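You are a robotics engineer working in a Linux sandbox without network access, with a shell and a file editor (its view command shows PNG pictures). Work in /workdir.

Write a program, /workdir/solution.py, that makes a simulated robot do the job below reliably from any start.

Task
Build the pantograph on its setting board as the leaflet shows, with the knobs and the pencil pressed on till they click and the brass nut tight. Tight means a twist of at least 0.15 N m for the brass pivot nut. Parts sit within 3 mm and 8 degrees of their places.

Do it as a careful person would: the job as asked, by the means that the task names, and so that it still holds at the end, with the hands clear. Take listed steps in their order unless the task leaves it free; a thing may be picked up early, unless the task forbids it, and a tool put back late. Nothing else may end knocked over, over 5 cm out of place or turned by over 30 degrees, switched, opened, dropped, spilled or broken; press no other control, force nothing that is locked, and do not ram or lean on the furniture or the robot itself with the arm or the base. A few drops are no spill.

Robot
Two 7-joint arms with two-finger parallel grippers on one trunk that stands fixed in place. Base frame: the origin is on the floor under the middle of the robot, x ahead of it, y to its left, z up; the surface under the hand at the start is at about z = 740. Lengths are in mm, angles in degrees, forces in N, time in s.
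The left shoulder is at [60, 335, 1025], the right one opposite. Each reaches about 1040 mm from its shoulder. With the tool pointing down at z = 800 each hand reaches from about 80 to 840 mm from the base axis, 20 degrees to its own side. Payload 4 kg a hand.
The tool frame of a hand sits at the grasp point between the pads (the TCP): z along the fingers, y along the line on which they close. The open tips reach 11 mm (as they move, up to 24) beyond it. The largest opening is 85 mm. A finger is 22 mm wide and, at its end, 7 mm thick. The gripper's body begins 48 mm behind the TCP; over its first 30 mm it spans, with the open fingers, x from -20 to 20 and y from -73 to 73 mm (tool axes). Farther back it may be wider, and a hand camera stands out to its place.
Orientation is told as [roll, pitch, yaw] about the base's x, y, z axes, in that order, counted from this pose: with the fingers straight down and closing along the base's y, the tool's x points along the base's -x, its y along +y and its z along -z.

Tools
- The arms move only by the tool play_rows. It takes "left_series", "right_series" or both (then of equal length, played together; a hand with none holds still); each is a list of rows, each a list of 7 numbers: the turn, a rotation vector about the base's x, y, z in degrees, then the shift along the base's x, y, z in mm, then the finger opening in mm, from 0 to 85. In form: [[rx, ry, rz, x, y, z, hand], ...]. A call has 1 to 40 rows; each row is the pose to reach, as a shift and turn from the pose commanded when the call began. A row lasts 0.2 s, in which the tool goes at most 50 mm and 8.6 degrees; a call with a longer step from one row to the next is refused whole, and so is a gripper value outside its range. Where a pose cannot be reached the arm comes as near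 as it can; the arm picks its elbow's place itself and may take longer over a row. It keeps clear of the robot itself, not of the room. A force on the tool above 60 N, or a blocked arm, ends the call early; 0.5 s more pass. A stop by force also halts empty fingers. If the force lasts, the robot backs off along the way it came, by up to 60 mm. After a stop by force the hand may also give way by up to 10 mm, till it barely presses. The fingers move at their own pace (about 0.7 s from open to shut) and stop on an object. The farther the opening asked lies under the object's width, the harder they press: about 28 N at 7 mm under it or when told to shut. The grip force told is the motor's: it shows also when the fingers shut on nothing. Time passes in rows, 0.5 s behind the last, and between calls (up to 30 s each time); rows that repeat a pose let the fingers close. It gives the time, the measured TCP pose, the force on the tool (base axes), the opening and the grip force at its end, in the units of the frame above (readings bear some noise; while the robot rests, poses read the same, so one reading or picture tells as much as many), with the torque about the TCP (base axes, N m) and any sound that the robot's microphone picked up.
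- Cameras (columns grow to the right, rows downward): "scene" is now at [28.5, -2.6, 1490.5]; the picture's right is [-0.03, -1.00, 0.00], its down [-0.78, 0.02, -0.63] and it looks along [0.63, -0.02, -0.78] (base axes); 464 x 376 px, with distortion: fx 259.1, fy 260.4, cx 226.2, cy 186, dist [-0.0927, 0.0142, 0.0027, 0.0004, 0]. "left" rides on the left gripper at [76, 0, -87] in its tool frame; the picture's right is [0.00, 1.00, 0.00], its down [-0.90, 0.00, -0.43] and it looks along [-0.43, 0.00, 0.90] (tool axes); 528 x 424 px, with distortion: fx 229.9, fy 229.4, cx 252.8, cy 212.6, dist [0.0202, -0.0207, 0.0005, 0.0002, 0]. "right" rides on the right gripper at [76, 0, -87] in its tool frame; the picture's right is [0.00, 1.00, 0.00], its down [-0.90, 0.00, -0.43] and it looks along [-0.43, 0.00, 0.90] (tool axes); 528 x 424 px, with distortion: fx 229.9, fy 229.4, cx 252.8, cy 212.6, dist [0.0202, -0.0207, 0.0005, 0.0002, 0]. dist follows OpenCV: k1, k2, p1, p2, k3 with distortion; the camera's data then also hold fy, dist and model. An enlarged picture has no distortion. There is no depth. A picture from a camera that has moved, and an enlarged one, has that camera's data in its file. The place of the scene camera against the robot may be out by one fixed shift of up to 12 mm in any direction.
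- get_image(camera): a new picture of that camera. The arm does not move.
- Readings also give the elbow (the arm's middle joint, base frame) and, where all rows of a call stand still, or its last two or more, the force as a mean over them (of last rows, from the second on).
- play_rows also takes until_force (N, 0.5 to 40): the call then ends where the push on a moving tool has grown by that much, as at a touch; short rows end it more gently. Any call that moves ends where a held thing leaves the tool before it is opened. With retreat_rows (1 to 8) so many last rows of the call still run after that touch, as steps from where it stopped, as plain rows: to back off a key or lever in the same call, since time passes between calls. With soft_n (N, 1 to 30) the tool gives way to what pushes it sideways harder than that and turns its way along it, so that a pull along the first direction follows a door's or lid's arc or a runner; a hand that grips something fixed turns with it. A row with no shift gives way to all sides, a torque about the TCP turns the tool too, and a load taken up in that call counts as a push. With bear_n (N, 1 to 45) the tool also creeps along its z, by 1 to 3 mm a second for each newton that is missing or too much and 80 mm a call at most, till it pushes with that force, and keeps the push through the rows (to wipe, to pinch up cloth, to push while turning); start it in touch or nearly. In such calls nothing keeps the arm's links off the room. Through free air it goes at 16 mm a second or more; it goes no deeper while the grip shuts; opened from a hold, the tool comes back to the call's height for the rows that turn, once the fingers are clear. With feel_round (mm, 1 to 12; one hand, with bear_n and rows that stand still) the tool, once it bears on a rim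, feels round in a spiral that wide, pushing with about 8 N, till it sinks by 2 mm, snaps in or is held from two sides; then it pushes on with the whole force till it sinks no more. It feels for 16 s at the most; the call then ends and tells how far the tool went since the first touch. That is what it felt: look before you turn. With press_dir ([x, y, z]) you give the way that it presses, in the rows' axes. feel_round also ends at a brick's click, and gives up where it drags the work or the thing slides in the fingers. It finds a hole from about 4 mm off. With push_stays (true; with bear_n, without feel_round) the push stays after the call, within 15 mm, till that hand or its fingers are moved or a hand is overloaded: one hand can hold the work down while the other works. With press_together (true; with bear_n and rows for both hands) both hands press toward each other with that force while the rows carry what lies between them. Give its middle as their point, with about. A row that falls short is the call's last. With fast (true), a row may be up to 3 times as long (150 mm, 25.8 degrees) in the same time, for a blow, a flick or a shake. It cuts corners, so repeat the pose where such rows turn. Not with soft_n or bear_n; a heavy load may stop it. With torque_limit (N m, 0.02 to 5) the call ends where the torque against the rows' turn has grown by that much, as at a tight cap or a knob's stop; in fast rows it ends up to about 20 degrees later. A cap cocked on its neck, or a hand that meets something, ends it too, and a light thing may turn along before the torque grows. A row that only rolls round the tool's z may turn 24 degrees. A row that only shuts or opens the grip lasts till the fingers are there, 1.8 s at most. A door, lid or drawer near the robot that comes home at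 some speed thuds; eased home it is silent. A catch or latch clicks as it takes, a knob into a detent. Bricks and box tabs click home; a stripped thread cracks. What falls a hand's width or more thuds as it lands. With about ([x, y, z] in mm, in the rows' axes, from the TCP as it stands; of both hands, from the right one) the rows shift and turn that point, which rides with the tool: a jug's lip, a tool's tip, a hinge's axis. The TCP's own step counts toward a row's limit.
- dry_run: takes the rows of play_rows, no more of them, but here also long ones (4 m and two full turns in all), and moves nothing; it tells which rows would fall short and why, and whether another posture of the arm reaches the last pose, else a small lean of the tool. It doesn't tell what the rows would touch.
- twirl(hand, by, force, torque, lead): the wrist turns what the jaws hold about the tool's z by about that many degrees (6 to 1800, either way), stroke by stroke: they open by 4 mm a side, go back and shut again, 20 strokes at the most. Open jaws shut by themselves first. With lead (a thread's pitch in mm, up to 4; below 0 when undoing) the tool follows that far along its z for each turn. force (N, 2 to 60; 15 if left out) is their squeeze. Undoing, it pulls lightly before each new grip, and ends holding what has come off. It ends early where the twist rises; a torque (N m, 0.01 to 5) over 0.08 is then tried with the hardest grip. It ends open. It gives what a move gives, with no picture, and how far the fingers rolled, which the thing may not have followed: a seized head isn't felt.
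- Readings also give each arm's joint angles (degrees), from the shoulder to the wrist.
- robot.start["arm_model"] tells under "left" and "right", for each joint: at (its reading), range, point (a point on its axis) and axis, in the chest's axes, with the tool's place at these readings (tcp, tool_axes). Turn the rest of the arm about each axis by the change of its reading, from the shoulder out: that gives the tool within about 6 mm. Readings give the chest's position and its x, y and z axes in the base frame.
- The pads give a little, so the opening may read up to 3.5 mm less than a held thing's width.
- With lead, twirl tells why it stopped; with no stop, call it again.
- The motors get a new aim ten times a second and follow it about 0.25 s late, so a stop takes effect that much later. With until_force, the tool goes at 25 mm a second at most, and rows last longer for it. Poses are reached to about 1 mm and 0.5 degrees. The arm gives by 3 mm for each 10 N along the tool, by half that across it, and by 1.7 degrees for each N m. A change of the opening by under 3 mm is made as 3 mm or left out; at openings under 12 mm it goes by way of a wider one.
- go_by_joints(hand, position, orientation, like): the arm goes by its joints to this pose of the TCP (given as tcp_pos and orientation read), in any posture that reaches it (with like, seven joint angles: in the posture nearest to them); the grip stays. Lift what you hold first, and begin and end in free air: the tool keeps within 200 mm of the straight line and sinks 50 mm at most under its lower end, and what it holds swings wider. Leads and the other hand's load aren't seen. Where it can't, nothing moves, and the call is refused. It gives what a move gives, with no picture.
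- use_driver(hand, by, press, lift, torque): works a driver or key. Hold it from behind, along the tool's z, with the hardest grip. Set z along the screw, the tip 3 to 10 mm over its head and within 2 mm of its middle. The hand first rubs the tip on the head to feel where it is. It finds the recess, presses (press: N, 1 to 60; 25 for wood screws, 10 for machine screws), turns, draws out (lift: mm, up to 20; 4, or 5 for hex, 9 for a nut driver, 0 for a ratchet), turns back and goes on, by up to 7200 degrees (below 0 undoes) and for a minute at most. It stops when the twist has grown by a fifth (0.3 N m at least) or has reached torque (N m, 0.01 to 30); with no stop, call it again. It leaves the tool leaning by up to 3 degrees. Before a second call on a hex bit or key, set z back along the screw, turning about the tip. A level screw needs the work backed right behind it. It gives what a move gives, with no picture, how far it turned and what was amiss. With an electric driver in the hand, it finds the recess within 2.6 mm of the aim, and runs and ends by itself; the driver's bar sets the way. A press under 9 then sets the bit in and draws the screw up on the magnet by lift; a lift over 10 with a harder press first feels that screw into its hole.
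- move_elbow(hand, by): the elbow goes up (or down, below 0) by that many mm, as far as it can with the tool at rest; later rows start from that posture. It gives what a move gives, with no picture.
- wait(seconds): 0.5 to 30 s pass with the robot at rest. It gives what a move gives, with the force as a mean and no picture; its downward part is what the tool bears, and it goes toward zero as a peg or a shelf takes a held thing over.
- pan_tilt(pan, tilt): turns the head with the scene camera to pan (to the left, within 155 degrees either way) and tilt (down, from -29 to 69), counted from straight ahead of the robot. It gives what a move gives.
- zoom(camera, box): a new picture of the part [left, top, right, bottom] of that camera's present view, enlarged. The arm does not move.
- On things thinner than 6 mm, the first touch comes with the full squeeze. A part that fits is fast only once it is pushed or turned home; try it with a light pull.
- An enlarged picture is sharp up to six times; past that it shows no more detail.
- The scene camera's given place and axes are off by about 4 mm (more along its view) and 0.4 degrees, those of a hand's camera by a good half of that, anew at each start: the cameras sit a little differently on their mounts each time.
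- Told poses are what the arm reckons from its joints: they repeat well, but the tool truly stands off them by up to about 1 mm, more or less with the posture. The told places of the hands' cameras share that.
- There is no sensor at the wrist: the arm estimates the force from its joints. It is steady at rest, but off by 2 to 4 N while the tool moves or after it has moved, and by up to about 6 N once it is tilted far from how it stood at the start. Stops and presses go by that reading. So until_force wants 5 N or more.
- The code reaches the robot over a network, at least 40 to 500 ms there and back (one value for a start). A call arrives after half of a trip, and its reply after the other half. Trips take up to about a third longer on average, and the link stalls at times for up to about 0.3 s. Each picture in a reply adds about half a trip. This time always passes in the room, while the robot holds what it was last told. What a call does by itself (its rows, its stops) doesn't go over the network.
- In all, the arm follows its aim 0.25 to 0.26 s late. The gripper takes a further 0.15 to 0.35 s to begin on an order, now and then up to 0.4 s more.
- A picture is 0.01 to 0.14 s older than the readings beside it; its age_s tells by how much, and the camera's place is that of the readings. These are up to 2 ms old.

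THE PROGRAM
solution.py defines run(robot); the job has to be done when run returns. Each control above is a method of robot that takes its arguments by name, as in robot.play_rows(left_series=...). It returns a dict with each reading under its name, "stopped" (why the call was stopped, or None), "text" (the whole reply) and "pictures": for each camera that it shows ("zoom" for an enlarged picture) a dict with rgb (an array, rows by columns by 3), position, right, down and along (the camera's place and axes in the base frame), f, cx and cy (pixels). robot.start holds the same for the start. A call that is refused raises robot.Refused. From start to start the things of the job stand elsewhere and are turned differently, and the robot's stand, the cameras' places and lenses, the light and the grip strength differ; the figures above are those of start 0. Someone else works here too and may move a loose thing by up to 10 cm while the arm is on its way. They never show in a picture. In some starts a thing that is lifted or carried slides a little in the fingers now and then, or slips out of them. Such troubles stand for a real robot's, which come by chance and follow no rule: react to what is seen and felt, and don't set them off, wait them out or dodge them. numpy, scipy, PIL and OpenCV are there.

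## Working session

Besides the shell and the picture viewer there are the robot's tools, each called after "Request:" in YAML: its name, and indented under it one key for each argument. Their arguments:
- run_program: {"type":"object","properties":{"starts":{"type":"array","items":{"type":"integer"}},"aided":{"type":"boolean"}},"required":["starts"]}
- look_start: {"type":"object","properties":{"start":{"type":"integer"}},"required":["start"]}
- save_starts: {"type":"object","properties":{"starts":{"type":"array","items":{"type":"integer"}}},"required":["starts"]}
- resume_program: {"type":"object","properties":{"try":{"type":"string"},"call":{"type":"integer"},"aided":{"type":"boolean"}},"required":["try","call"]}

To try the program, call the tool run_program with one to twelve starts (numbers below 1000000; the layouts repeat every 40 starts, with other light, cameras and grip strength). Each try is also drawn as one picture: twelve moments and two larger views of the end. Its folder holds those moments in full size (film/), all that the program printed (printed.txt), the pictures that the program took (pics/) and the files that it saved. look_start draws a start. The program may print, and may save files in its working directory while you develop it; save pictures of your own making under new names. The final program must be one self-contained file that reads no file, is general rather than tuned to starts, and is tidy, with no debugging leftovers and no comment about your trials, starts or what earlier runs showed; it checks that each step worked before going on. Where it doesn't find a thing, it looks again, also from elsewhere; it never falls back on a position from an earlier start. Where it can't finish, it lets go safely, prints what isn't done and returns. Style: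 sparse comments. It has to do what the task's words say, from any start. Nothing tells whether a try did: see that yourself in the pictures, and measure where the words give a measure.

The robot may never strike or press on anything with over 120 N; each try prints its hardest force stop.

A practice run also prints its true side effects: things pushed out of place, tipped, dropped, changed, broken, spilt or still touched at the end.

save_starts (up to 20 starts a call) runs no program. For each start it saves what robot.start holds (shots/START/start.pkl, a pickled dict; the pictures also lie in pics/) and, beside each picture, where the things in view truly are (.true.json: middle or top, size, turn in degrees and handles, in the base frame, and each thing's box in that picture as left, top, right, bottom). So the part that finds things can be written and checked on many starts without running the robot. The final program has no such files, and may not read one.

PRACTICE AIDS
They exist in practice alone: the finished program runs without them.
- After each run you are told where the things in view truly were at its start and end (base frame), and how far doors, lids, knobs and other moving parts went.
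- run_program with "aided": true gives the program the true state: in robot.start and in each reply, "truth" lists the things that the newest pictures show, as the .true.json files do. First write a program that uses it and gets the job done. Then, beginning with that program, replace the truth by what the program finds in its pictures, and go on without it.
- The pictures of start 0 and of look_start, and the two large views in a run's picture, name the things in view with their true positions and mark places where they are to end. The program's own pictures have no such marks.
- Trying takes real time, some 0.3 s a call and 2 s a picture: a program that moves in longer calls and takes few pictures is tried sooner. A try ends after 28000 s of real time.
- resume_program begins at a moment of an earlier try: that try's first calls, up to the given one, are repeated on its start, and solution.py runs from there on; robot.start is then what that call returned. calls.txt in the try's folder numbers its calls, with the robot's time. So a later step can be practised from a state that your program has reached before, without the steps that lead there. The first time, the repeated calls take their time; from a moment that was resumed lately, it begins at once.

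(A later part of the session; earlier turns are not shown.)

```bash
cd /workdir; cat src/30_vision.py src/40_arm.py
```

```text
class View:
    """An undistorted picture with the place of its camera."""

    BINS = 12

    def __init__(self, rgb, focal, centre, hidden):
        self.rgb, self.focal, self.centre, self.hidden = rgb, focal, centre, hidden
        self.told = self.eye = self.axes = None
        self.size = vec(rgb.shape[1], rgb.shape[0])
        self.smooth = cv2.GaussianBlur(rgb.astype(np.float32), (0, 0), 1.3)
        level = np.sqrt(cv2.GaussianBlur(self.smooth, (0, 0), 2.0) + 6)
        gx = cv2.Sobel(self.smooth, cv2.CV_32F, 1, 0, scale=1 / 8) / level
        gy = cv2.Sobel(self.smooth, cv2.CV_32F, 0, 1, scale=1 / 8) / level
        self.tensor = np.dstack([(gx * gx).sum(2), (gx * gy).sum(2), (gy * gy).sum(2)])
        self.noise = 5 * float(np.percentile(self.tensor[..., 0] + self.tensor[..., 2], 40)) + 2e-3

    def place(self, camera):
        self.eye, self.axes = camera[:3, 3], camera[:3, :3].T

    def among(self, ground):
        """This view, knowing that what stands on the ground hides things too."""
        view = copy.copy(self)
        view.hidden = lambda points: ground.hides(points, self.eye) | self.hidden(points)
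        return view

    def project(self, points):
        q = (points - self.eye) @ self.axes.T
        return self.centre + self.focal * q[..., :2] / np.maximum(q[..., 2:], 1.0)

    def ray(self, pixels):
        flat = (np.asarray(pixels, float) - self.centre) / self.focal
        return np.concatenate([flat, np.ones_like(flat[..., :1])], -1) @ self.axes

    def on_level(self, pixels, z):
        rays = self.ray(pixels)
        return self.eye + rays * (z - self.eye[2]) / rays[..., 2:]

    def scale(self, point):
        """Pixels to the millimetre at a point."""
        return self.focal / max((point - self.eye) @ self.axes[2], 1.0)

    def shows(self, points, border=4):
        pixels = self.project(points)
        return ((pixels > border) & (pixels < self.size - 1 - border)).all(-1) & ~self.hidden(points)

    @staticmethod
    def sample(image, pixels):
        p = np.asarray(pixels, np.float32)
        p = p.reshape(1, -1, 2) if p.ndim == 2 else p
        out = cv2.remap(image, p[..., 0], p[..., 1], cv2.INTER_LINEAR, borderMode=cv2.BORDER_REPLICATE)
        return out[0] if np.ndim(pixels) == 2 else out

    def normals(self, points, tangents):
        pixels = self.project(points)
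        along = unit(self.project(points + 0.05 * tangents) - pixels)
        return pixels, np.column_stack([-along[:, 1], along[:, 0]])

    def edginess(self, tensor, nx, ny):
        across = tensor[..., 0] * nx * nx + 2 * tensor[..., 1] * nx * ny + tensor[..., 2] * ny * ny
        along = tensor[..., 0] + tensor[..., 2] - across
        return across, across / (across + 5 * along + self.noise)

    def nearest_edges(self, pixels, normals, width):
        """Offset along the normal to the likeliest edge near each pixel, and its weight in 0..1."""
        offsets = np.arange(-np.ceil(2.5 * width) - 2, np.ceil(2.5 * width) + 3)
        tensor = self.sample(self.tensor, pixels[:, None] + offsets[:, None] * normals[:, None])
        power, quality = self.edginess(tensor, normals[:, :1], normals[:, 1:])
        power = np.sqrt(np.maximum(power, 0))
        before, middle, after = power[:, :-2], power[:, 1:-1], power[:, 2:]
        fine = offsets[1:-1] + 0.5 * (after - before) / np.maximum(2 * middle - before - after, 1e-9)
        crest = (middle >= before) & (middle > after)
        weight = crest * quality[:, 1:-1] * np.exp(-0.5 * np.minimum((fine / width) ** 2, 50))
        best = np.arange(len(pixels)), (weight * middle ** 0.3).argmax(1)
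        return np.where(crest[best], fine[best], 0), weight[best]

    def direction_maps(self, cell, pad):
        """Coarse maps of edge evidence, one for each edge direction."""
        maps = []
        for t in np.arange(self.BINS) * np.pi / self.BINS:
            quality = self.edginess(self.tensor, np.cos(t), np.sin(t))[1].astype(np.float32)
            small = cv2.resize(quality, None, fx=1 / cell, fy=1 / cell, interpolation=cv2.INTER_AREA)
            small = cv2.GaussianBlur(cv2.dilate(small, np.ones((2, 2))), (0, 0), 0.9)
            small = cv2.warpAffine(small, np.float32([[1, 0, -0.5], [0, 1, -0.5]]), small.shape[::-1])
            maps.append(np.pad(small - 0.5 * cv2.GaussianBlur(small, (0, 0), 6), pad))
        return np.array(maps)


def seen_edges(view, shape, pose):
    points, tangents = visible_edges(shape, pose, view.eye)
    keep = view.shows(points)
    return points[keep], tangents[keep]


def match(views, shape, pose, width=0.3):
    """The share of a shape's edges that the pictures bear out."""
    found = total = 0.0
    for view in views:
        points, tangents = visible_edges(shape, pose, view.eye)
        shown = view.shows(points)
        total += max(shown.sum(), 0.3 * len(points), 20)
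        if shown.any():
            pixels = max(width * view.scale(pose[:3, 3]), 0.9)
            found += view.nearest_edges(*view.normals(points[shown], tangents[shown]), pixels)[1].sum()
    return found / total


def refine(views, shape, pose, widths=(1.5, 1.2, 0.9, 0.7, 0.5, 0.4, 0.3, 0.3), freedom=np.eye(6)):
    """Pulls a pose onto the edges in the pictures. The columns of freedom span the allowed (shift, turn)."""
    for width in widths:
        rows, errors = [], []
        for view in views:
            points, tangents = seen_edges(view, shape, pose)
            if not len(points):
                continue
            scale = view.scale(pose[:3, 3])
            pixels, normals = view.normals(points, tangents)
            offset, weight = view.nearest_edges(pixels, normals, max(width * scale, 0.9))
            q = (points - view.eye) @ view.axes.T
            slope = np.column_stack([normals, -(normals * q[:, :2]).sum(1) / q[:, 2]])
            slope = slope @ view.axes * view.focal / q[:, 2:]
            root = np.sqrt(weight) / max(scale, 3.0)
            rows.append(np.hstack([slope, cross(points - pose[:3, 3], slope) / 10]) * root[:, None])
            errors.append(offset * root)
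        if not rows:
            break
        design = np.vstack(rows) @ freedom
        normal = design.T @ design + 0.05 * np.eye(design.shape[1])
        step = freedom @ np.linalg.solve(normal, design.T @ np.concatenate(errors))
        pose = frame(cv2.Rodrigues(step[3:] / 10)[0] @ pose[:3, :3], pose[:3, 3] + step[:3])
    return pose


def sphere_axes(step):
    """Frames whose z axes cover all directions."""
    for tilt in np.linspace(0, 180, 2 * int(round(90 / step)) + 1):
        count = max(1, int(round(360 * np.sin(np.radians(tilt)) / step)))
        for towards in circle(count):
            yield axes_along(towards * np.sin(np.radians(tilt)) + UP * np.cos(np.radians(tilt)))


def coarse_search(views, shape, centre, orientations, shifts):
    """For each orientation the best of the shifts from the centre, as (score, pose), best first."""
    prepared = []
    for view in views:
        cell = max(0.8 * view.scale(centre), 1.0)
        moves = np.round((view.project(centre + shifts) - view.project(centre)) / cell).astype(int)
        span = np.abs(moves).max()
        windows = np.lib.stride_tricks.sliding_window_view(
            view.direction_maps(cell, span + 1), (2 * span + 1,) * 2, axis=(1, 2))
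        prepared.append((view, cell, moves + span, windows))
    results = []
    for axes in orientations:
        total, count = np.zeros(len(shifts), np.float32), 0
        for view, cell, moves, windows in prepared:
            points, tangents = seen_edges(view, shape, frame(axes, centre))
            stride = max(1, len(points) // 70)
            pixels, normals = view.normals(points[::stride], tangents[::stride])
            bins = np.round(np.arctan2(normals[:, 1], normals[:, 0]) / np.pi * View.BINS).astype(int)
            column, row = ((pixels + 0.5) / cell).astype(int).T + 1
            total += stride * windows[bins % View.BINS, row, column].sum(0)[moves[:, 1], moves[:, 0]]
            count += stride * len(pixels)
        results.append((total.max() / max(count, 40), frame(axes, centre + shifts[total.argmax()])))
    return sorted(results, key=lambda r: -r[0])


def box_of_shifts(x, y, z, step=1.0):
    ranges = (np.arange(-extent, extent + step / 2, step) for extent in (x, y, z))
    return np.stack(np.meshgrid(*ranges), -1).reshape(-1, 3)


class Trouble(Exception):
    """A step did not go as planned."""


TOOL_DOWN = np.diag([-1.0, 1.0, -1.0])
CAMERA_AT = vec(76, 0, -87)
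WRIST_AT = vec(0, 0, -310)


def tool_axes(yaw, pitch=0.0, roll=0.0):
    return Rotation.from_euler("xyz", [roll, pitch, yaw], degrees=True).as_matrix() @ TOOL_DOWN


def tool_angles(pose):
    return Rotation.from_matrix(pose[:3, :3] @ TOOL_DOWN).as_euler("xyz", degrees=True)


def tip_of(opening):
    """How far the fingertips stand beyond the TCP."""
    return np.sqrt(57.15 ** 2 - (opening / 2 - 4.9) ** 2) - 32.6


def finger_boxes(opening):
    """Low and high corners of the boxes that make up the fingers, in the tool frame."""
    gap, tip = opening / 2, tip_of(opening)
    finger = [((-11, gap, tip - 38), (11, gap + 7.5, tip)),
              ((-8, gap, tip - 44), (8, gap + 12, tip - 10)),
              ((-8, gap, tip - 44), (8, gap + 17, tip - 22)),
              ((-15, gap, tip - 66), (15, gap + 30, tip - 38))]
    return np.array(finger + [((a[0], -b[1], a[2]), (b[0], -a[1], b[2])) for a, b in finger], float)


HAND_BOXES = np.array([((-20, -73, -110), (20, 73, -48)),
                       ((-42, -42, -340), (42, 42, -78)),
                       ((56, -20, -122), (100, 20, -74)),
                       ((0, -48, -185), (82, 48, -135))], float)


def behind_gripper(points, eye, opening):
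    """Which points of the tool frame the gripper hides from the eye."""
    boxes = np.vstack([finger_boxes(opening), HAND_BOXES[:1]]) + np.array([[-0.6], [0.6]])
    sight = (points - eye)[..., None, None, :]
    reach = (boxes - eye) / np.where(np.abs(sight) < 1e-9, 1e-9, sight)
    enter, leave = reach.min(-2).max(-1), reach.max(-2).min(-1)
    return ((enter < leave) & (enter < 1) & (leave > 0)).any(-1)


def around(centre, radius):
    return centre + radius * np.vstack([np.eye(3), -np.eye(3)])


class Link:
    """The connection to the robot, with its newest readings."""

    def __init__(self, robot):
        self.robot = robot
        self.state, self.clicks = dict(robot.start), 0
        _LOG["link"] = self  # DEV

    def call(self, name, **arguments):
        _t = __import__("time").time()  # DEV
        try:
            reply = getattr(self.robot, name)(**arguments)
        except self.robot.Refused as why:
            raise Trouble(f"{name} was refused: {why}")
        self.state.update(reply)
        self.clicks += any(sound in str(reply.get("heard")) for sound in ("snap", "click"))
        _LOG["n"] = _LOG.get("n", 0) + 1  # DEV
        _LOG.setdefault("real", {}).setdefault(name, []).append(__import__("time").time() - _t)  # DEV
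        _extra = {k: v for k, v in reply.items() if k not in _LOG.setdefault("keys", set(self.robot.start)) and not any(w in k for w in ("joints allow", "taken", "times; it", "mean force", "stopped in row"))}  # DEV
        if _extra or reply.get("stopped"): note("  >", name, (reply.get("stopped") or "").split("; the commanded")[0].replace("the force on the tool changed by as much as was asked", "touch"), _extra or "")  # DEV
        return reply


class Camera:
    """One of the robot's cameras, with the correction of its mount and the place of the base in the world."""

    def __init__(self, link, name):
        self.link, self.name = link, name
        self.lens = link.robot.start["pictures"][name]
        self.size = vec(*self.lens["rgb"].shape[1::-1])
        self.error, self.base = np.zeros(6), np.eye(4)

    @staticmethod
    def told(picture):
        return frame(np.array([picture["right"], picture["down"], picture["along"]]).T, picture["position"])

    def correction(self):
        return frame(cv2.Rodrigues(np.radians(self.error[3:]))[0], self.error[:3])

    def place(self, view):
        view.place(self.base @ view.told @ self.correction())

    def shoot(self, pose, points, hidden=lambda points: np.False_):
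        """An enlarged picture of the points, as far as they are in view from this pose of the camera."""
        q = apply(inverse(pose), points)
        flat = np.clip(q[:, :2] / np.maximum(q[:, 2:], 1), -1.3, 1.3)
        r2 = (flat ** 2).sum(1, keepdims=True)
        k1, k2 = self.lens.get("dist", (0, 0))[:2]
        pixels = vec(self.lens["cx"], self.lens["cy"]) + self.lens["f"] * flat * (1 + k1 * r2 + k2 * r2 ** 2)
        low, high = np.clip(pixels.min(0), 0, self.size), np.clip(pixels.max(0), 0, self.size)
        half = self.size * np.clip(((high - low) / self.size).max(), 1 / 6, 1) / 2
        middle = np.clip((low + high) / 2, half, self.size - half)
        box = np.r_[middle - half, middle + half].round(2).tolist()
        picture = self.link.call("zoom", camera=self.name, box=box)["pictures"]["zoom"]
        view = View(picture["rgb"], picture["f"], vec(picture["cx"], picture["cy"]), hidden)
        view.told = self.told(picture)
        self.place(view)
        return view


class Arm:
    """One arm. All poses are in the world frame, which is the setting board's once that is found."""

    def __init__(self, link, name):
        self.link, self.name = link, name
        self.side = 1 if name == "left" else -1
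        start = link.robot.start
        model = start["arm_model"][name]
        chest = frame(np.array(start["chest axes"]).T, start["chest position"])
        self.zero = np.array(model["at"], float)
        self.limits = np.array(model["range"], float).T
        self.pivots = apply(chest, model["point"])
        self.spindles = unit(np.array(model["axis"]) @ chest[:3, :3].T)
        self.zero_tool = chest @ frame(np.array(model["tool_axes"]).T, model["tcp"])
        self.camera, self.offset = Camera(link, name), np.zeros(3)
        self.mount = frame((inverse(self.pose) @ Camera.told(self.camera.lens))[:3, :3], CAMERA_AT)
        self.opening = float(np.clip(self.width, 0, 85))
        self.aim = None

    def read(self, what):
        return self.link.state[f"{self.name}_{what}"]

    @property
    def base(self):
        return self.camera.base @ frame(at=self.offset)

    @property
    def pose(self):
        roll, pitch, yaw = self.read("orientation")
        return self.base @ frame(tool_axes(yaw, pitch, roll), self.read("tcp_pos"))

    @property
    def joints(self):
        return np.array(self.read("joint angles"), float)

    @property
    def width(self):
        return float(self.read("gripper_width"))

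    @property
    def force(self):
        return self.base[:3, :3] @ np.array(self.read("ft_force"), float)

    @property
    def shoulder(self):
        return apply(self.base, self.pivots[1])

    def easy_yaw(self, point):
        """The yaw at which the wrist is mid-range; the camera is then on the far side."""
        return heading(point - self.shoulder) + 172 * self.side

    def strain(self, poses):
        """A rough price for holding the tool at each pose; infinite out of reach."""
        wrist = poses[..., :3, :3] @ WRIST_AT + poses[..., :3, 3] - self.shoulder
        stretch, outward = np.linalg.norm(wrist, axis=-1), unit(wrist)
        sag = np.arccos(np.clip((stretch ** 2 + 314 ** 2 - 421 ** 2) / (2 * 314 * stretch), -1, 1))[..., None]
        forearm = outward * np.cos(sag) - unit(UP - outward[..., 2:] * outward) * np.sin(sag)
        bend = angle(forearm, poses[..., :3, 2])
        twist = np.abs(wrap(heading(-poses[..., :3, 0]) - self.easy_yaw(poses[..., :3, 3])))
        price = (excess(stretch, 660) / 20 + excess(30, bend) / 8 + excess(bend, 95) / 5
                 + (twist / 90) ** 2 + excess(twist, 135) / 5)
        return np.where((stretch > 275) & (stretch < 722), price, np.inf)

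    def forward(self, joints):
        """The tool's pose in the base frame and the Jacobian at these joint angles."""
        axes, shift, pivots, spindles = np.eye(3), np.zeros(3), np.empty((7, 3)), np.empty((7, 3))
        for i, change in enumerate(np.radians(joints - self.zero)):
            pivots[i], spindles[i] = axes @ self.pivots[i] + shift, axes @ self.spindles[i]
            step = cv2.Rodrigues(spindles[i] * change)[0]
            axes, shift = step @ axes, step @ (shift - pivots[i]) + pivots[i]
        pose = frame(axes, shift) @ self.zero_tool
        return pose, np.vstack([cross(spindles, pose[:3, 3] - pivots).T, 300 * spindles.T])

    def between(self, start, goal, speed=45.0, spin=8.0):
        """Poses from start to goal, turning the way round that the wrist allows."""
        ends = []
        for pose in (start, goal):
            angles, easy = tool_angles(pose), self.easy_yaw(pose[:3, 3])
            ends.append(np.r_[pose[:3, 3], angles[:2], easy + wrap(angles[2] - easy)])
        change = ends[1] - ends[0]
        swing = np.hypot(np.linalg.norm(change[3:]), np.sqrt(abs(change[3] * change[5])))
        count = int(np.ceil(max(np.linalg.norm(change[:3]) / speed, swing / spin, 1)))
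        steps = ends[0] + np.arange(1, count + 1)[:, None] / count * change
        axes = Rotation.from_euler("xyz", steps[:, 3:], degrees=True).as_matrix() @ TOOL_DOWN
        return [frame(a, s[:3]) for a, s in zip(axes, steps)]

    def predict(self, goals, joints=None):
        """The joint angles after following the goals by least joint motion, or None if that fails."""
        joints = self.joints if joints is None else joints
        low = np.minimum(self.limits[0] + vec(5, 5, 5, 14, 5, 5, 5), joints - 1)
        high = np.maximum(self.limits[1] - 5, joints + 1)
        pose, jacobian = self.forward(joints)
        to_base = inverse(self.base)
        for goal in goals:
            for aim in self.between(self.base @ pose, goal):
                aim = to_base @ aim
                for _ in range(6):
                    spin = cv2.Rodrigues(aim[:3, :3] @ pose[:3, :3].T)[0][:, 0]
                    miss = np.concatenate([aim[:3, 3] - pose[:3, 3], 300 * spin])
                    if np.linalg.norm(miss) < 2:
                        break
                    step = jacobian.T @ np.linalg.solve(jacobian @ jacobian.T + 100 * np.eye(6), miss)
                    joints = joints + np.degrees(step)
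                    pose, jacobian = self.forward(joints)
                else:
                    return None
                if (joints < low).any() or (joints > high).any():
                    return None
        return joints

    def play(self, poses, opening=None, **options):
        if opening is not None:
            self.opening = float(np.clip(opening, 0, 85))
        here, axes = self.pose, self.base[:3, :3]
        # Rows count from the commanded pose. Making up half of a small miss converges without hunting.
        if self.aim is not None:
            here = (here + self.aim) / 2 if np.abs(self.aim - here).max() < 1.8 else self.aim
        rows = [[*(turn_of(p[:3, :3] @ here[:3, :3].T) @ axes).tolist(),
                 *((p[:3, 3] - here[:3, 3]) @ axes).tolist(), self.opening] for p in poses]
        reply = self.link.call("play_rows", **{f"{self.name}_series": rows}, **options)
        self.aim = None if reply["stopped"] or "out of reach" in reply["text"] else poses[-1]
        return reply

    def stay(self, rows=1, **options):
        if options:
            self.aim = None
        return self.link.call("play_rows", **{f"{self.name}_series": [[0] * 6 + [self.opening]] * rows}, **options)

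    def move(self, *goals, opening=None, speed=45.0, spin=8.0):
        """Moves through the goals with a short halt at each."""
        poses = []
        for start, goal in zip((self.pose,) + goals, goals):
            upright = np.linalg.norm((goal - start)[:2, 3]) < 10
            poses += self.between(start, goal, min(speed, 28) if upright else speed, spin) + [goal]
        while poses:
            far = [np.linalg.norm(turn_of(p[:3, :3] @ self.pose[:3, :3].T)) > 160 for p in poses[:40]]
            count = max(far.index(True), 1) if any(far) else 40
            stopped = self.play(poses[:count], opening)["stopped"]
            if stopped:
                raise Trouble(f"the {self.name} arm was stopped: {stopped}")
            miss, poses = inverse(poses[:count][-1]) @ self.pose, poses[count:]
            if np.linalg.norm(miss[:3, 3]) > 6 or np.linalg.norm(turn_of(miss[:3, :3])) > 3:
                self.aim = None
                raise Trouble(f"the {self.name} arm fell short")

    def feel(self, goal, force, speed=5.0, **options):
        """Moves slowly toward the goal until something pushes back with that force."""
        speed = max(speed, np.linalg.norm((goal - self.pose)[:3, 3]) / 39)
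        return self.play(self.between(self.pose, goal, speed), until_force=force, **options)

    def bear(self, force, **options):
        down = (-UP @ self.base[:3, :3]).tolist()
        return self.stay(8, bear_n=force, press_dir=down, **options)

    def twirl(self, degrees):
        reply = self.link.call("twirl", hand=self.name, by=degrees, force=20, torque=0.25, lead=1.0)
        self.aim, self.opening = None, self.width
        note("  twirled", self.pose[:3, 3], self.width)  # DEV
        return reply

    def back_off(self, height):
        """Lifts the tool as far as it goes, whatever was commanded before."""
        self.aim = None
        self.play(self.between(self.pose, shifted(self.pose, height * UP), 20))
        self.aim = None

    def fingers(self, opening):
        self.opening = float(np.clip(opening, 0, 85))
        self.stay()

    def rest_joints(self, outward):
        """An elbow-up posture with the hand high and pointing down, swung outward by that angle."""
        return vec(-outward - 12, 18, -12, 92, 4, 70, 0)

    def drifted(self):
        """Whether the elbow has wandered far from its place above the line from shoulder to wrist."""
        line = unit(apply(self.pose, WRIST_AT) - self.shoulder)
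        elbow = apply(self.base, self.read("elbow")) - self.shoulder
        return angle(elbow - (elbow @ line) * line, UP - line[2] * line) > 45 or abs(self.joints[4]) > 110

    def take_posture(self, joints):
        pose, self.aim = self.forward(joints)[0], None
        self.link.call("go_by_joints", hand=self.name, position=pose[:3, 3].tolist(),
                       orientation=tool_angles(pose).tolist(), like=joints.tolist())

    def offset_in(self, view):
        """How far the tool's place as the camera tells it lies from the arm's own reading."""
        return (view.told @ inverse(self.mount))[:3, 3] - self.read("tcp_pos")

    def shoot(self, points):
        mount, to_tool = self.mount @ self.camera.correction(), inverse(self.pose)
        opening = max(self.width, 0.0)
        view = self.camera.shoot(self.pose @ mount, points,
                                 lambda p: behind_gripper(apply(to_tool, p), mount[:3, 3], opening))
        view.tool, view.opening = self.pose, self.width  # DEV
        return view
```

```bash
cd /workdir; cat src/50_board.py src/55_world.py src/60_cell.py
```

```text
# The kit, in the frame of the setting board: origin at the middle of its top, x away from the robot.
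BOARD_TOP = 772.0
TRAY, TABLE = -20.0, -32.0
TRACER_AT, LEFT_AT, APEX_AT = vec(-70, 0, 0), vec(14.85, 70, 0), vec(99.7, 0, 0)
RIGHT_AT, PENCIL_AT, PIVOT_AT = vec(14.85, -70, 0), vec(-70, -140, 0), vec(-70, 140, 0)
HOLES = np.array([TRACER_AT, LEFT_AT, APEX_AT, RIGHT_AT, PENCIL_AT])
HOLE_RADIUS, PIN_TOP = 6.3, 35.2


def top_down(view, xs, ys, z):
    """The picture laid out on a level plane, rows along x, and where it holds."""
    grid = np.stack([*np.meshgrid(xs, ys, indexing="ij"), np.full((len(xs), len(ys)), z)], -1)
    pixels = view.project(grid)
    return view.sample(view.rgb, pixels).astype(np.float32), ((pixels > 0) & (pixels < view.size - 1)).all(-1)


def find_board(view, middle, extent, yaws):
    """How clearly the setting board's five dark holes show, and its pose by them."""
    xs, ys = (np.arange(-extent - 160, extent + 161) + m for m in middle[:2])
    image, valid = top_down(view, xs, ys, middle[2])
    grey = cv2.GaussianBlur(np.log(image.mean(2) + 10), (0, 0), 1.8)
    rim = np.min([np.roll(grey, np.round(c[:2] * 11.5).astype(int), (0, 1)) for c in circle(12)], 0)
    spots = np.clip(rim - grey, 0, 0.6) * cv2.erode(valid.astype(np.uint8), np.ones((25, 25)))
    spots = cv2.GaussianBlur(spots, (0, 0), 1.5)
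    count = 2 * extent + 1
    best = (0.0, None)
    for yaw in yaws:
        corners = np.round(HOLES @ turn(UP, yaw).T).astype(int) + 160
        score = np.mean([spots[i:i + count, j:j + count] for i, j, _ in corners], 0) / 0.6
        i, j = np.unravel_index(score.argmax(), score.shape)
        if score[i, j] > best[0]:
            best = (score[i, j], level_pose(xs[160 + i], ys[160 + j], middle[2], yaw))
    return best


def hole_pixel(view, centre, radius=HOLE_RADIUS, widths=(2.0, 1.2, 0.7, 0.4, 0.4)):
    """Where a level hole's middle shows, found from its rim, or None."""
    centre = np.array(centre, float)
    for width in widths:
        points, tangents = ring(centre, radius, radius / 7)
        if view.shows(points).mean() < 0.9:
            return None
        pixels, normals = view.normals(points, tangents)
        offset, weight = view.nearest_edges(pixels, normals, max(width * view.scale(centre), 0.9))
        design = np.column_stack([normals, np.ones(len(points))]) * np.sqrt(weight)[:, None]
        step = np.linalg.solve(design.T @ design + 0.1 * np.eye(3), design.T @ (offset * np.sqrt(weight)))
        centre = view.on_level(view.project(centre) + step[:2], centre[2])
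    return view.project(centre) if weight.mean() > 0.4 else None


def calibrate(camera, views, spread, board_spread):
    """Corrects a camera's mount, and the place of the base in the board's frame, by the holes in the views."""
    seen = []
    for view in views:
        score, rough = find_board(view, np.zeros(3), 26, np.arange(-2, 2.1))
        for hole in HOLES if score > 0.3 else ():
            pixel = hole_pixel(view, apply(rough, hole))
            if pixel is not None:
                seen.append((view, hole, pixel))
    if len(seen) < 2.5 * len(views):
        raise Trouble("the holes of the setting board do not show")
    base = camera.base
    slack = np.r_[[spread] * 3, [spread / 8] * 3, board_spread]

    def misses(values):
        camera.error, camera.base = values[:6], level_pose(*values[6:]) @ base
        for view in views:
            camera.place(view)
        off = [(view.project(hole) - pixel) / view.scale(hole) / 0.3 for view, hole, pixel in seen]
        return np.r_[np.ravel(off), values / slack]

    fit = least_squares(misses, np.zeros(10), loss="soft_l1")
    misses(fit.x)
    note("cal", camera.name, len(seen), fit.x, inverse(camera.base)[:3, 3], np.sqrt(np.mean(fit.fun[:-10] ** 2)) * 0.3)  # DEV


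def fixed_boxes():
    """The tray with its furniture, as (x0, x1, y0, y1, top)."""
    boxes = [(-180, 130, -420, 420, TRAY), (-120, 120, -175, 175, 0),
             (-135, 85, 360, 390, -2), (89, 111, -311, -289, 36)]
    for side in (-1, 1):
        boxes += [(x - 4, x + 4, side * y - 19, side * y + 19, -8)
                  for x, y in ((-110, 225), (60, 225), (-60, 290), (10, 290))]
        boxes += [(x - 14, x + 14, side * 170 - 14, side * 170 + 14, -10) for x in (-115, 115)]
    return np.array(boxes + [(x - 3, x + 3, -388, -382, -15) for x in np.linspace(-135, 95, 5)], float)


FIXED = fixed_boxes()
WELLS = [(x, 375, 6.5, -18) for x in (-115, -55, 5, 65)] + [(100, -300, 4, -19)]
WELLS += [(x, y, HOLE_RADIUS, -16) for x, y, _ in HOLES]
HOLDER_AT = vec(100, -300, 36)
IN_HOLDER = frame(at=HOLDER_AT + (PENCIL.half - 53) * UP)
LOOSE_TOP = TRAY + 2 * GLIDE.half
REST_AT = PENCIL_AT + 0.305 * (RIGHT_AT - PENCIL_AT)
ON_BOARD = [apply(level_pose(*REST_AT, heading(RIGHT_AT - PENCIL_AT)), box_points((-8, -9, 0), (8, 9, 20), 2)),
            POST.skin + PIVOT_AT + POST.half * UP]
SKIN_OF_HAND = np.vstack([box_points(low, high, 11) for low, high in HAND_BOXES])


class Part:
    """A part of the kit whose pose is known."""

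    def __init__(self, shape, pose):
        self.shape, self.pose = shape, pose
        self.step, self.fast, self.moves = None, False, 0

    @property
    def at(self):
        return self.pose[:3, 3]

    @property
    def tilt(self):
        return angle(self.pose[:3, 2], UP)


class Ground:
    """A map of heights over the table, with all parts on it but one."""

    CORNER, CELLS = vec(-420, -800), (900, 1600)

    def __init__(self, parts, without=None):
        self.heights = np.full(self.CELLS, TABLE, np.float32)
        for x0, x1, y0, y1, top in FIXED:
            (i0, j0), (i1, j1) = self.cells(np.array([[x0, y0], [x1, y1]])).T
            np.maximum(self.heights[i0:i1, j0:j1], top, out=self.heights[i0:i1, j0:j1])
        for x, y, radius, bottom in WELLS:
            cv2.circle(self.heights, self.cells(vec(x, y))[::-1].tolist(), int(radius), bottom, -1)
        # The leaflet leans back from somewhere behind the tray.
        for x, y in ((180, 310), (134, 260)):
            (i0, j0), (_, j1) = self.cells(np.array([[x, -y], [x, y]])).T
            self.heights[i0:, j0:j1] = np.minimum(TABLE + 15 + 1.7 * np.arange(self.CELLS[0] - i0), 245)[:, None]
        for points in ON_BOARD:
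            self.add(points)
        for part in sorted((part for part in parts if part is not without), key=lambda part: part.at[2]):
            self.add(apply(part.pose, part.shape.skin))
            if part.shape is PENCIL_BAR and part.step:
                cv2.circle(self.heights, self.cells(PENCIL_AT)[::-1].tolist(), 3, -16, -1)
        self.grown = {}

    def cells(self, points):
        index = np.round(points[..., :2] - self.CORNER).astype(int)
        return np.moveaxis(np.clip(index, 0, np.array(self.CELLS) - 1), -1, 0)

    def add(self, points):
        for step in ((0, 0, 0), (0.6, 0.6, 0), (-0.6, 0.6, 0), (0.6, -0.6, 0), (-0.6, -0.6, 0)):
            np.maximum.at(self.heights, tuple(self.cells(points + step)), points[:, 2].astype(np.float32))

    def over(self, points, margin=0):
        """How high the points are over the highest thing within the margin, or the lowest if that is negative."""
        if margin not in self.grown:
            form = cv2.MORPH_ELLIPSE if margin < 6 else cv2.MORPH_RECT
            disc = cv2.getStructuringElement(form, (2 * abs(margin) + 1,) * 2)
            self.grown[margin] = (cv2.dilate if margin > 0 else cv2.erode)(self.heights, disc)
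        return points[..., 2] - self.grown[margin][tuple(self.cells(points))]

    def hides(self, points, eye):
        along = points[..., None, :] + unit(eye - points)[..., None, :] * SIGHT_STEPS[5:, None]
        return (self.over(along, -1) < -1.5).any(-1)

    def bears(self, shape, pose):
        """Whether a part could rest there, neither afloat nor sunk into anything."""
        skin = apply(pose, shape.skin)
        return self.over(skin, 4).min() < 5 and np.percentile(self.over(skin, -4), 2) > -4.5

    def squeeze(self, tool, openings):
        """A price for how little room the gripper has at a pose; infinite where it would touch."""
        if self.over(apply(tool, SKIN_OF_HAND), 10).min() < 6:
            return np.inf
        fingers = apply(tool, np.vstack([skin_of_fingers(round(w)) for w in openings]))
        return min(price + clearance_price(self.over(fingers, margin).min())
                   for margin, price in ((5, 0.0), (3, 1.0), (2, 3.0), (1, 7.0)))

    def open_spots(self):
        """Level places on the tray and the board, as (point, distance to the nearest edge)."""
        level = cv2.morphologyEx(self.heights, cv2.MORPH_GRADIENT, np.ones((3, 3))) < 0.5
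        room = cv2.distanceTransform(level.astype(np.uint8), cv2.DIST_L2, 3)
        grid = np.stack(np.meshgrid(np.arange(-170, 121, 10.0), np.arange(-410, 411, 10.0)), -1).reshape(-1, 2)
        index = tuple(self.cells(grid))
        return [(vec(*xy, z), float(r)) for xy, z, r in zip(grid, self.heights[index], room[index])
                if r > 19 and (abs(z) < 0.1 or abs(z - TRAY) < 0.1)]


def clearance_price(height):
    return np.where(height > 1.2, 0.8 * excess(3.5, height), np.inf)


@functools.lru_cache(maxsize=None)
def skin_of_fingers(opening):
    boxes = finger_boxes(opening)
    points = np.vstack([box_points(low, high, 3 if high[2] > tip_of(opening) - 1 else 6) for low, high in boxes])
    return points[points[:, 2] > -50]


def route(arm, ground, start, goal, opening, load=np.empty((0, 3))):
    """Waypoints up, across and down, as low as is safe. The load is given as points in the tool frame."""
    hand = np.vstack([skin_of_fingers(round(opening))[::3], SKIN_OF_HAND[::2]])
    droop = np.r_[np.zeros(len(hand)), 4 + 0.1 * np.linalg.norm(load, axis=1)][:, None] * UP
    points = np.vstack([hand, load])

    def free(first, last):
        swept = np.array([apply(pose, points) - droop for pose in [first] + arm.between(first, last, 15, 5)])
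        return swept[..., 2].min() > LOOSE_TOP + 6 and ground.over(swept, 12).min() > 8

    if np.linalg.norm((goal - start)[:2, 3]) < 4 and np.abs(goal - start)[:3, :3].max() < 0.03:
        return [goal]
    for height in min(start[2, 3], goal[2, 3]) + np.r_[0:90:10, 90:300:25]:
        first, last = (shifted(pose, excess(height, pose[2, 3]) * UP) for pose in (start, goal))
        if free(first, last):
            return [p for p, end in ((first, start), (last, goal)) if p[2, 3] > end[2, 3] + 1] + [goal]
    raise Trouble("there is no free way")


def eye_pose(arm, target, distance, sideways, lean, ahead, twist=0):
    """A tool pose with the camera at that distance from the target, so many degrees to its side and beyond it."""
    bearing = turn(UP, heading(target - arm.shoulder))
    axes = turn(bearing[:, 1], -lean) @ tool_axes(arm.easy_yaw(target) + twist)
    eye = target + distance * bearing @ unit(vec(np.tan(np.radians(ahead)), np.tan(np.radians(sideways)), 1))
    return frame(axes, eye - axes @ CAMERA_AT)


class Cell:
    """The robot and what it knows of the table. One arm works at a time while the other is parked."""

    PARKED = 45

    def __init__(self, robot):
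        self.link = Link(robot)
        self.arms = [Arm(self.link, name) for name in ("left", "right")]
        self.scene = Camera(self.link, "scene")
        self.parts, self.hints = [], []
        self.head = self.working = self.held = self.grip = None

    @property
    def holding(self):
        return self.held is not None and self.working.width > 2.5

    def forget(self, part):
        """Gives up the part's pose, keeping it as a hint where to look first."""
        if part in self.parts:
            self.parts.remove(part)
            self.hints.append((part.shape, part.pose))

    def lacks(self, shape):
        return sum(part.shape is shape for part in self.parts) < KIT[shape]

    def ground(self, without=None):
        return Ground(self.parts, without or self.held)

    def way(self, arm, goal):
        load = [apply(self.grip, self.held.shape.skin[::5])] if self.held else []
        return route(arm, self.ground(), arm.pose, goal, max(arm.opening, arm.width), *load)

    def rest(self, arm, outward=0):
        """Takes the hand up and away, and the arm back to its elbow-up posture."""
        joints = arm.rest_joints(outward)
        pose = arm.base @ arm.forward(joints)[0]
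        inward = unit((arm.shoulder - arm.pose[:3, 3]) * (1, 1, 0))
        rise = max(170 - arm.pose[2, 3], 0) * UP
        for goal in (pose, shifted(arm.pose, rise + 90 * inward), shifted(arm.pose, rise)):
            try:
                way = self.way(arm, goal)
                if arm.predict(way) is not None:
                    arm.move(*way)
                    break
            except Trouble as why:
                note("rest:", why)  # DEV
                continue
        if np.abs(arm.joints - joints).max() > 20:
            arm.take_posture(joints)

    def park(self):
        if self.working:
            self.rest(self.working, self.PARKED)
        self.working = None

    def use(self, arm):
        if self.working is not arm:
            self.park()
            self.working = arm

    def go(self, arm, goal, opening=None, then=()):
        """Moves to the goal clear of everything, in a posture from which the later poses can be reached too."""
        self.use(arm)
        way = self.way(arm, goal)
        if arm.predict(way + list(then)) is None or arm.drifted() and self.held is None:
            note("reset", arm.joints)  # DEV
            self.rest(arm)
            way = self.way(arm, goal)
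            if arm.predict(way) is None:
                raise Trouble(f"the {arm.name} arm does not reach there")
        if opening is not None and len(way) > 1 and arm.pose[2, 3] < way[0][2, 3]:
            arm.move(way.pop(0))
        arm.move(*way, opening=opening)

    def scene_view(self, points):
        return self.scene.shoot(self.scene.base @ self.head, points)

    def locate_board(self):
        for arm in self.arms:
            arm.take_posture(arm.rest_joints(self.PARKED))
        for tilt in (52, 46, 58):
            self.link.call("pan_tilt", pan=0, tilt=tilt)
            self.head = Camera.told(self.link.call("get_image", camera="scene")["pictures"]["scene"])
            view = self.scene_view(np.array([(x, y, BOARD_TOP) for x in (400, 880) for y in (-360, 360)]))
            score, board = find_board(view, vec(640, 0, BOARD_TOP), 220, np.arange(-25, 25.1))
            if score > 0.55:
                for camera in [self.scene] + [arm.camera for arm in self.arms]:
                    camera.base = inverse(board)
                return
        raise Trouble("the setting board does not show")

    def calibrate(self):
        self.locate_board()
        holes = np.vstack([around(hole, 30) for hole in HOLES])
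        overview = self.scene_view(holes)
        for arm in self.arms[::-1]:
            views, offsets = [], []
            for sideways, lean, ahead, twist in ((20, 20, 0, 0), (-20, 20, -5, 0), (0, 20, -10, -75),
                                                 (0, 45, -25, 0), (0, 20, -10, 75)):
                pose = eye_pose(arm, vec(5, -30, 0), 280, sideways * arm.side, lean, ahead, twist * arm.side)
                try:
                    self.go(arm, pose, opening=85)
                    views.append(arm.shoot(holes))
                    offsets.append(arm.offset_in(views[-1]))
                except Trouble as why:
                    note("cal view:", why)  # DEV
                    continue
            calibrate(arm.camera, views, 2.5, [20, 20, 1.5, 2])
            arm.offset, arm.aim = np.mean(offsets, 0), None
            note("  offset", arm.offset, np.std(offsets, 0), "board", inverse(arm.base)[:3, 3])  # DEV
            keep("cal", views)  # DEV
        self.scene.base = self.arms[0].camera.base
        calibrate(self.scene, [overview], 8, [0.1, 0.1, 0.1, 0.02])

    def views_of(self, at, radius):
        """Two pictures of a place by the hand that gets there best, from either side."""
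        ground, choices = self.ground(), []
        for arm in self.arms:
            pair = []
            for side in (-1, 1):
                options = []
                for sideways, lean in itertools.product((24, 13, 35), (0, 10, 20, 30, 40)):
                    pose = eye_pose(arm, at, 240 + radius / 2, side * sideways, lean, 12 - lean)
                    price = arm.strain(pose) + lean / 20 + abs(sideways - 24) / 8
                    options.append((price + 3 * ground.squeeze(pose, [85]), pose))
                pair.append(min(options, key=lambda option: option[0]))
            price = pair[0][0] + pair[1][0] - 2.0 * (arm is self.working) - arm.side * at[1] / 100
            choices.append((price, arm, [pose for _, pose in pair]))
        price, arm, poses = min(choices, key=lambda choice: choice[0])
        if not np.isfinite(price):
            raise Trouble("no hand gets a view of that place")
        views = []
        for pose in sorted(poses, key=lambda p: np.linalg.norm((p - arm.pose)[:3, 3])):
            self.go(arm, pose, opening=85)
            views.append(arm.shoot(around(at, radius)))
        return views
```

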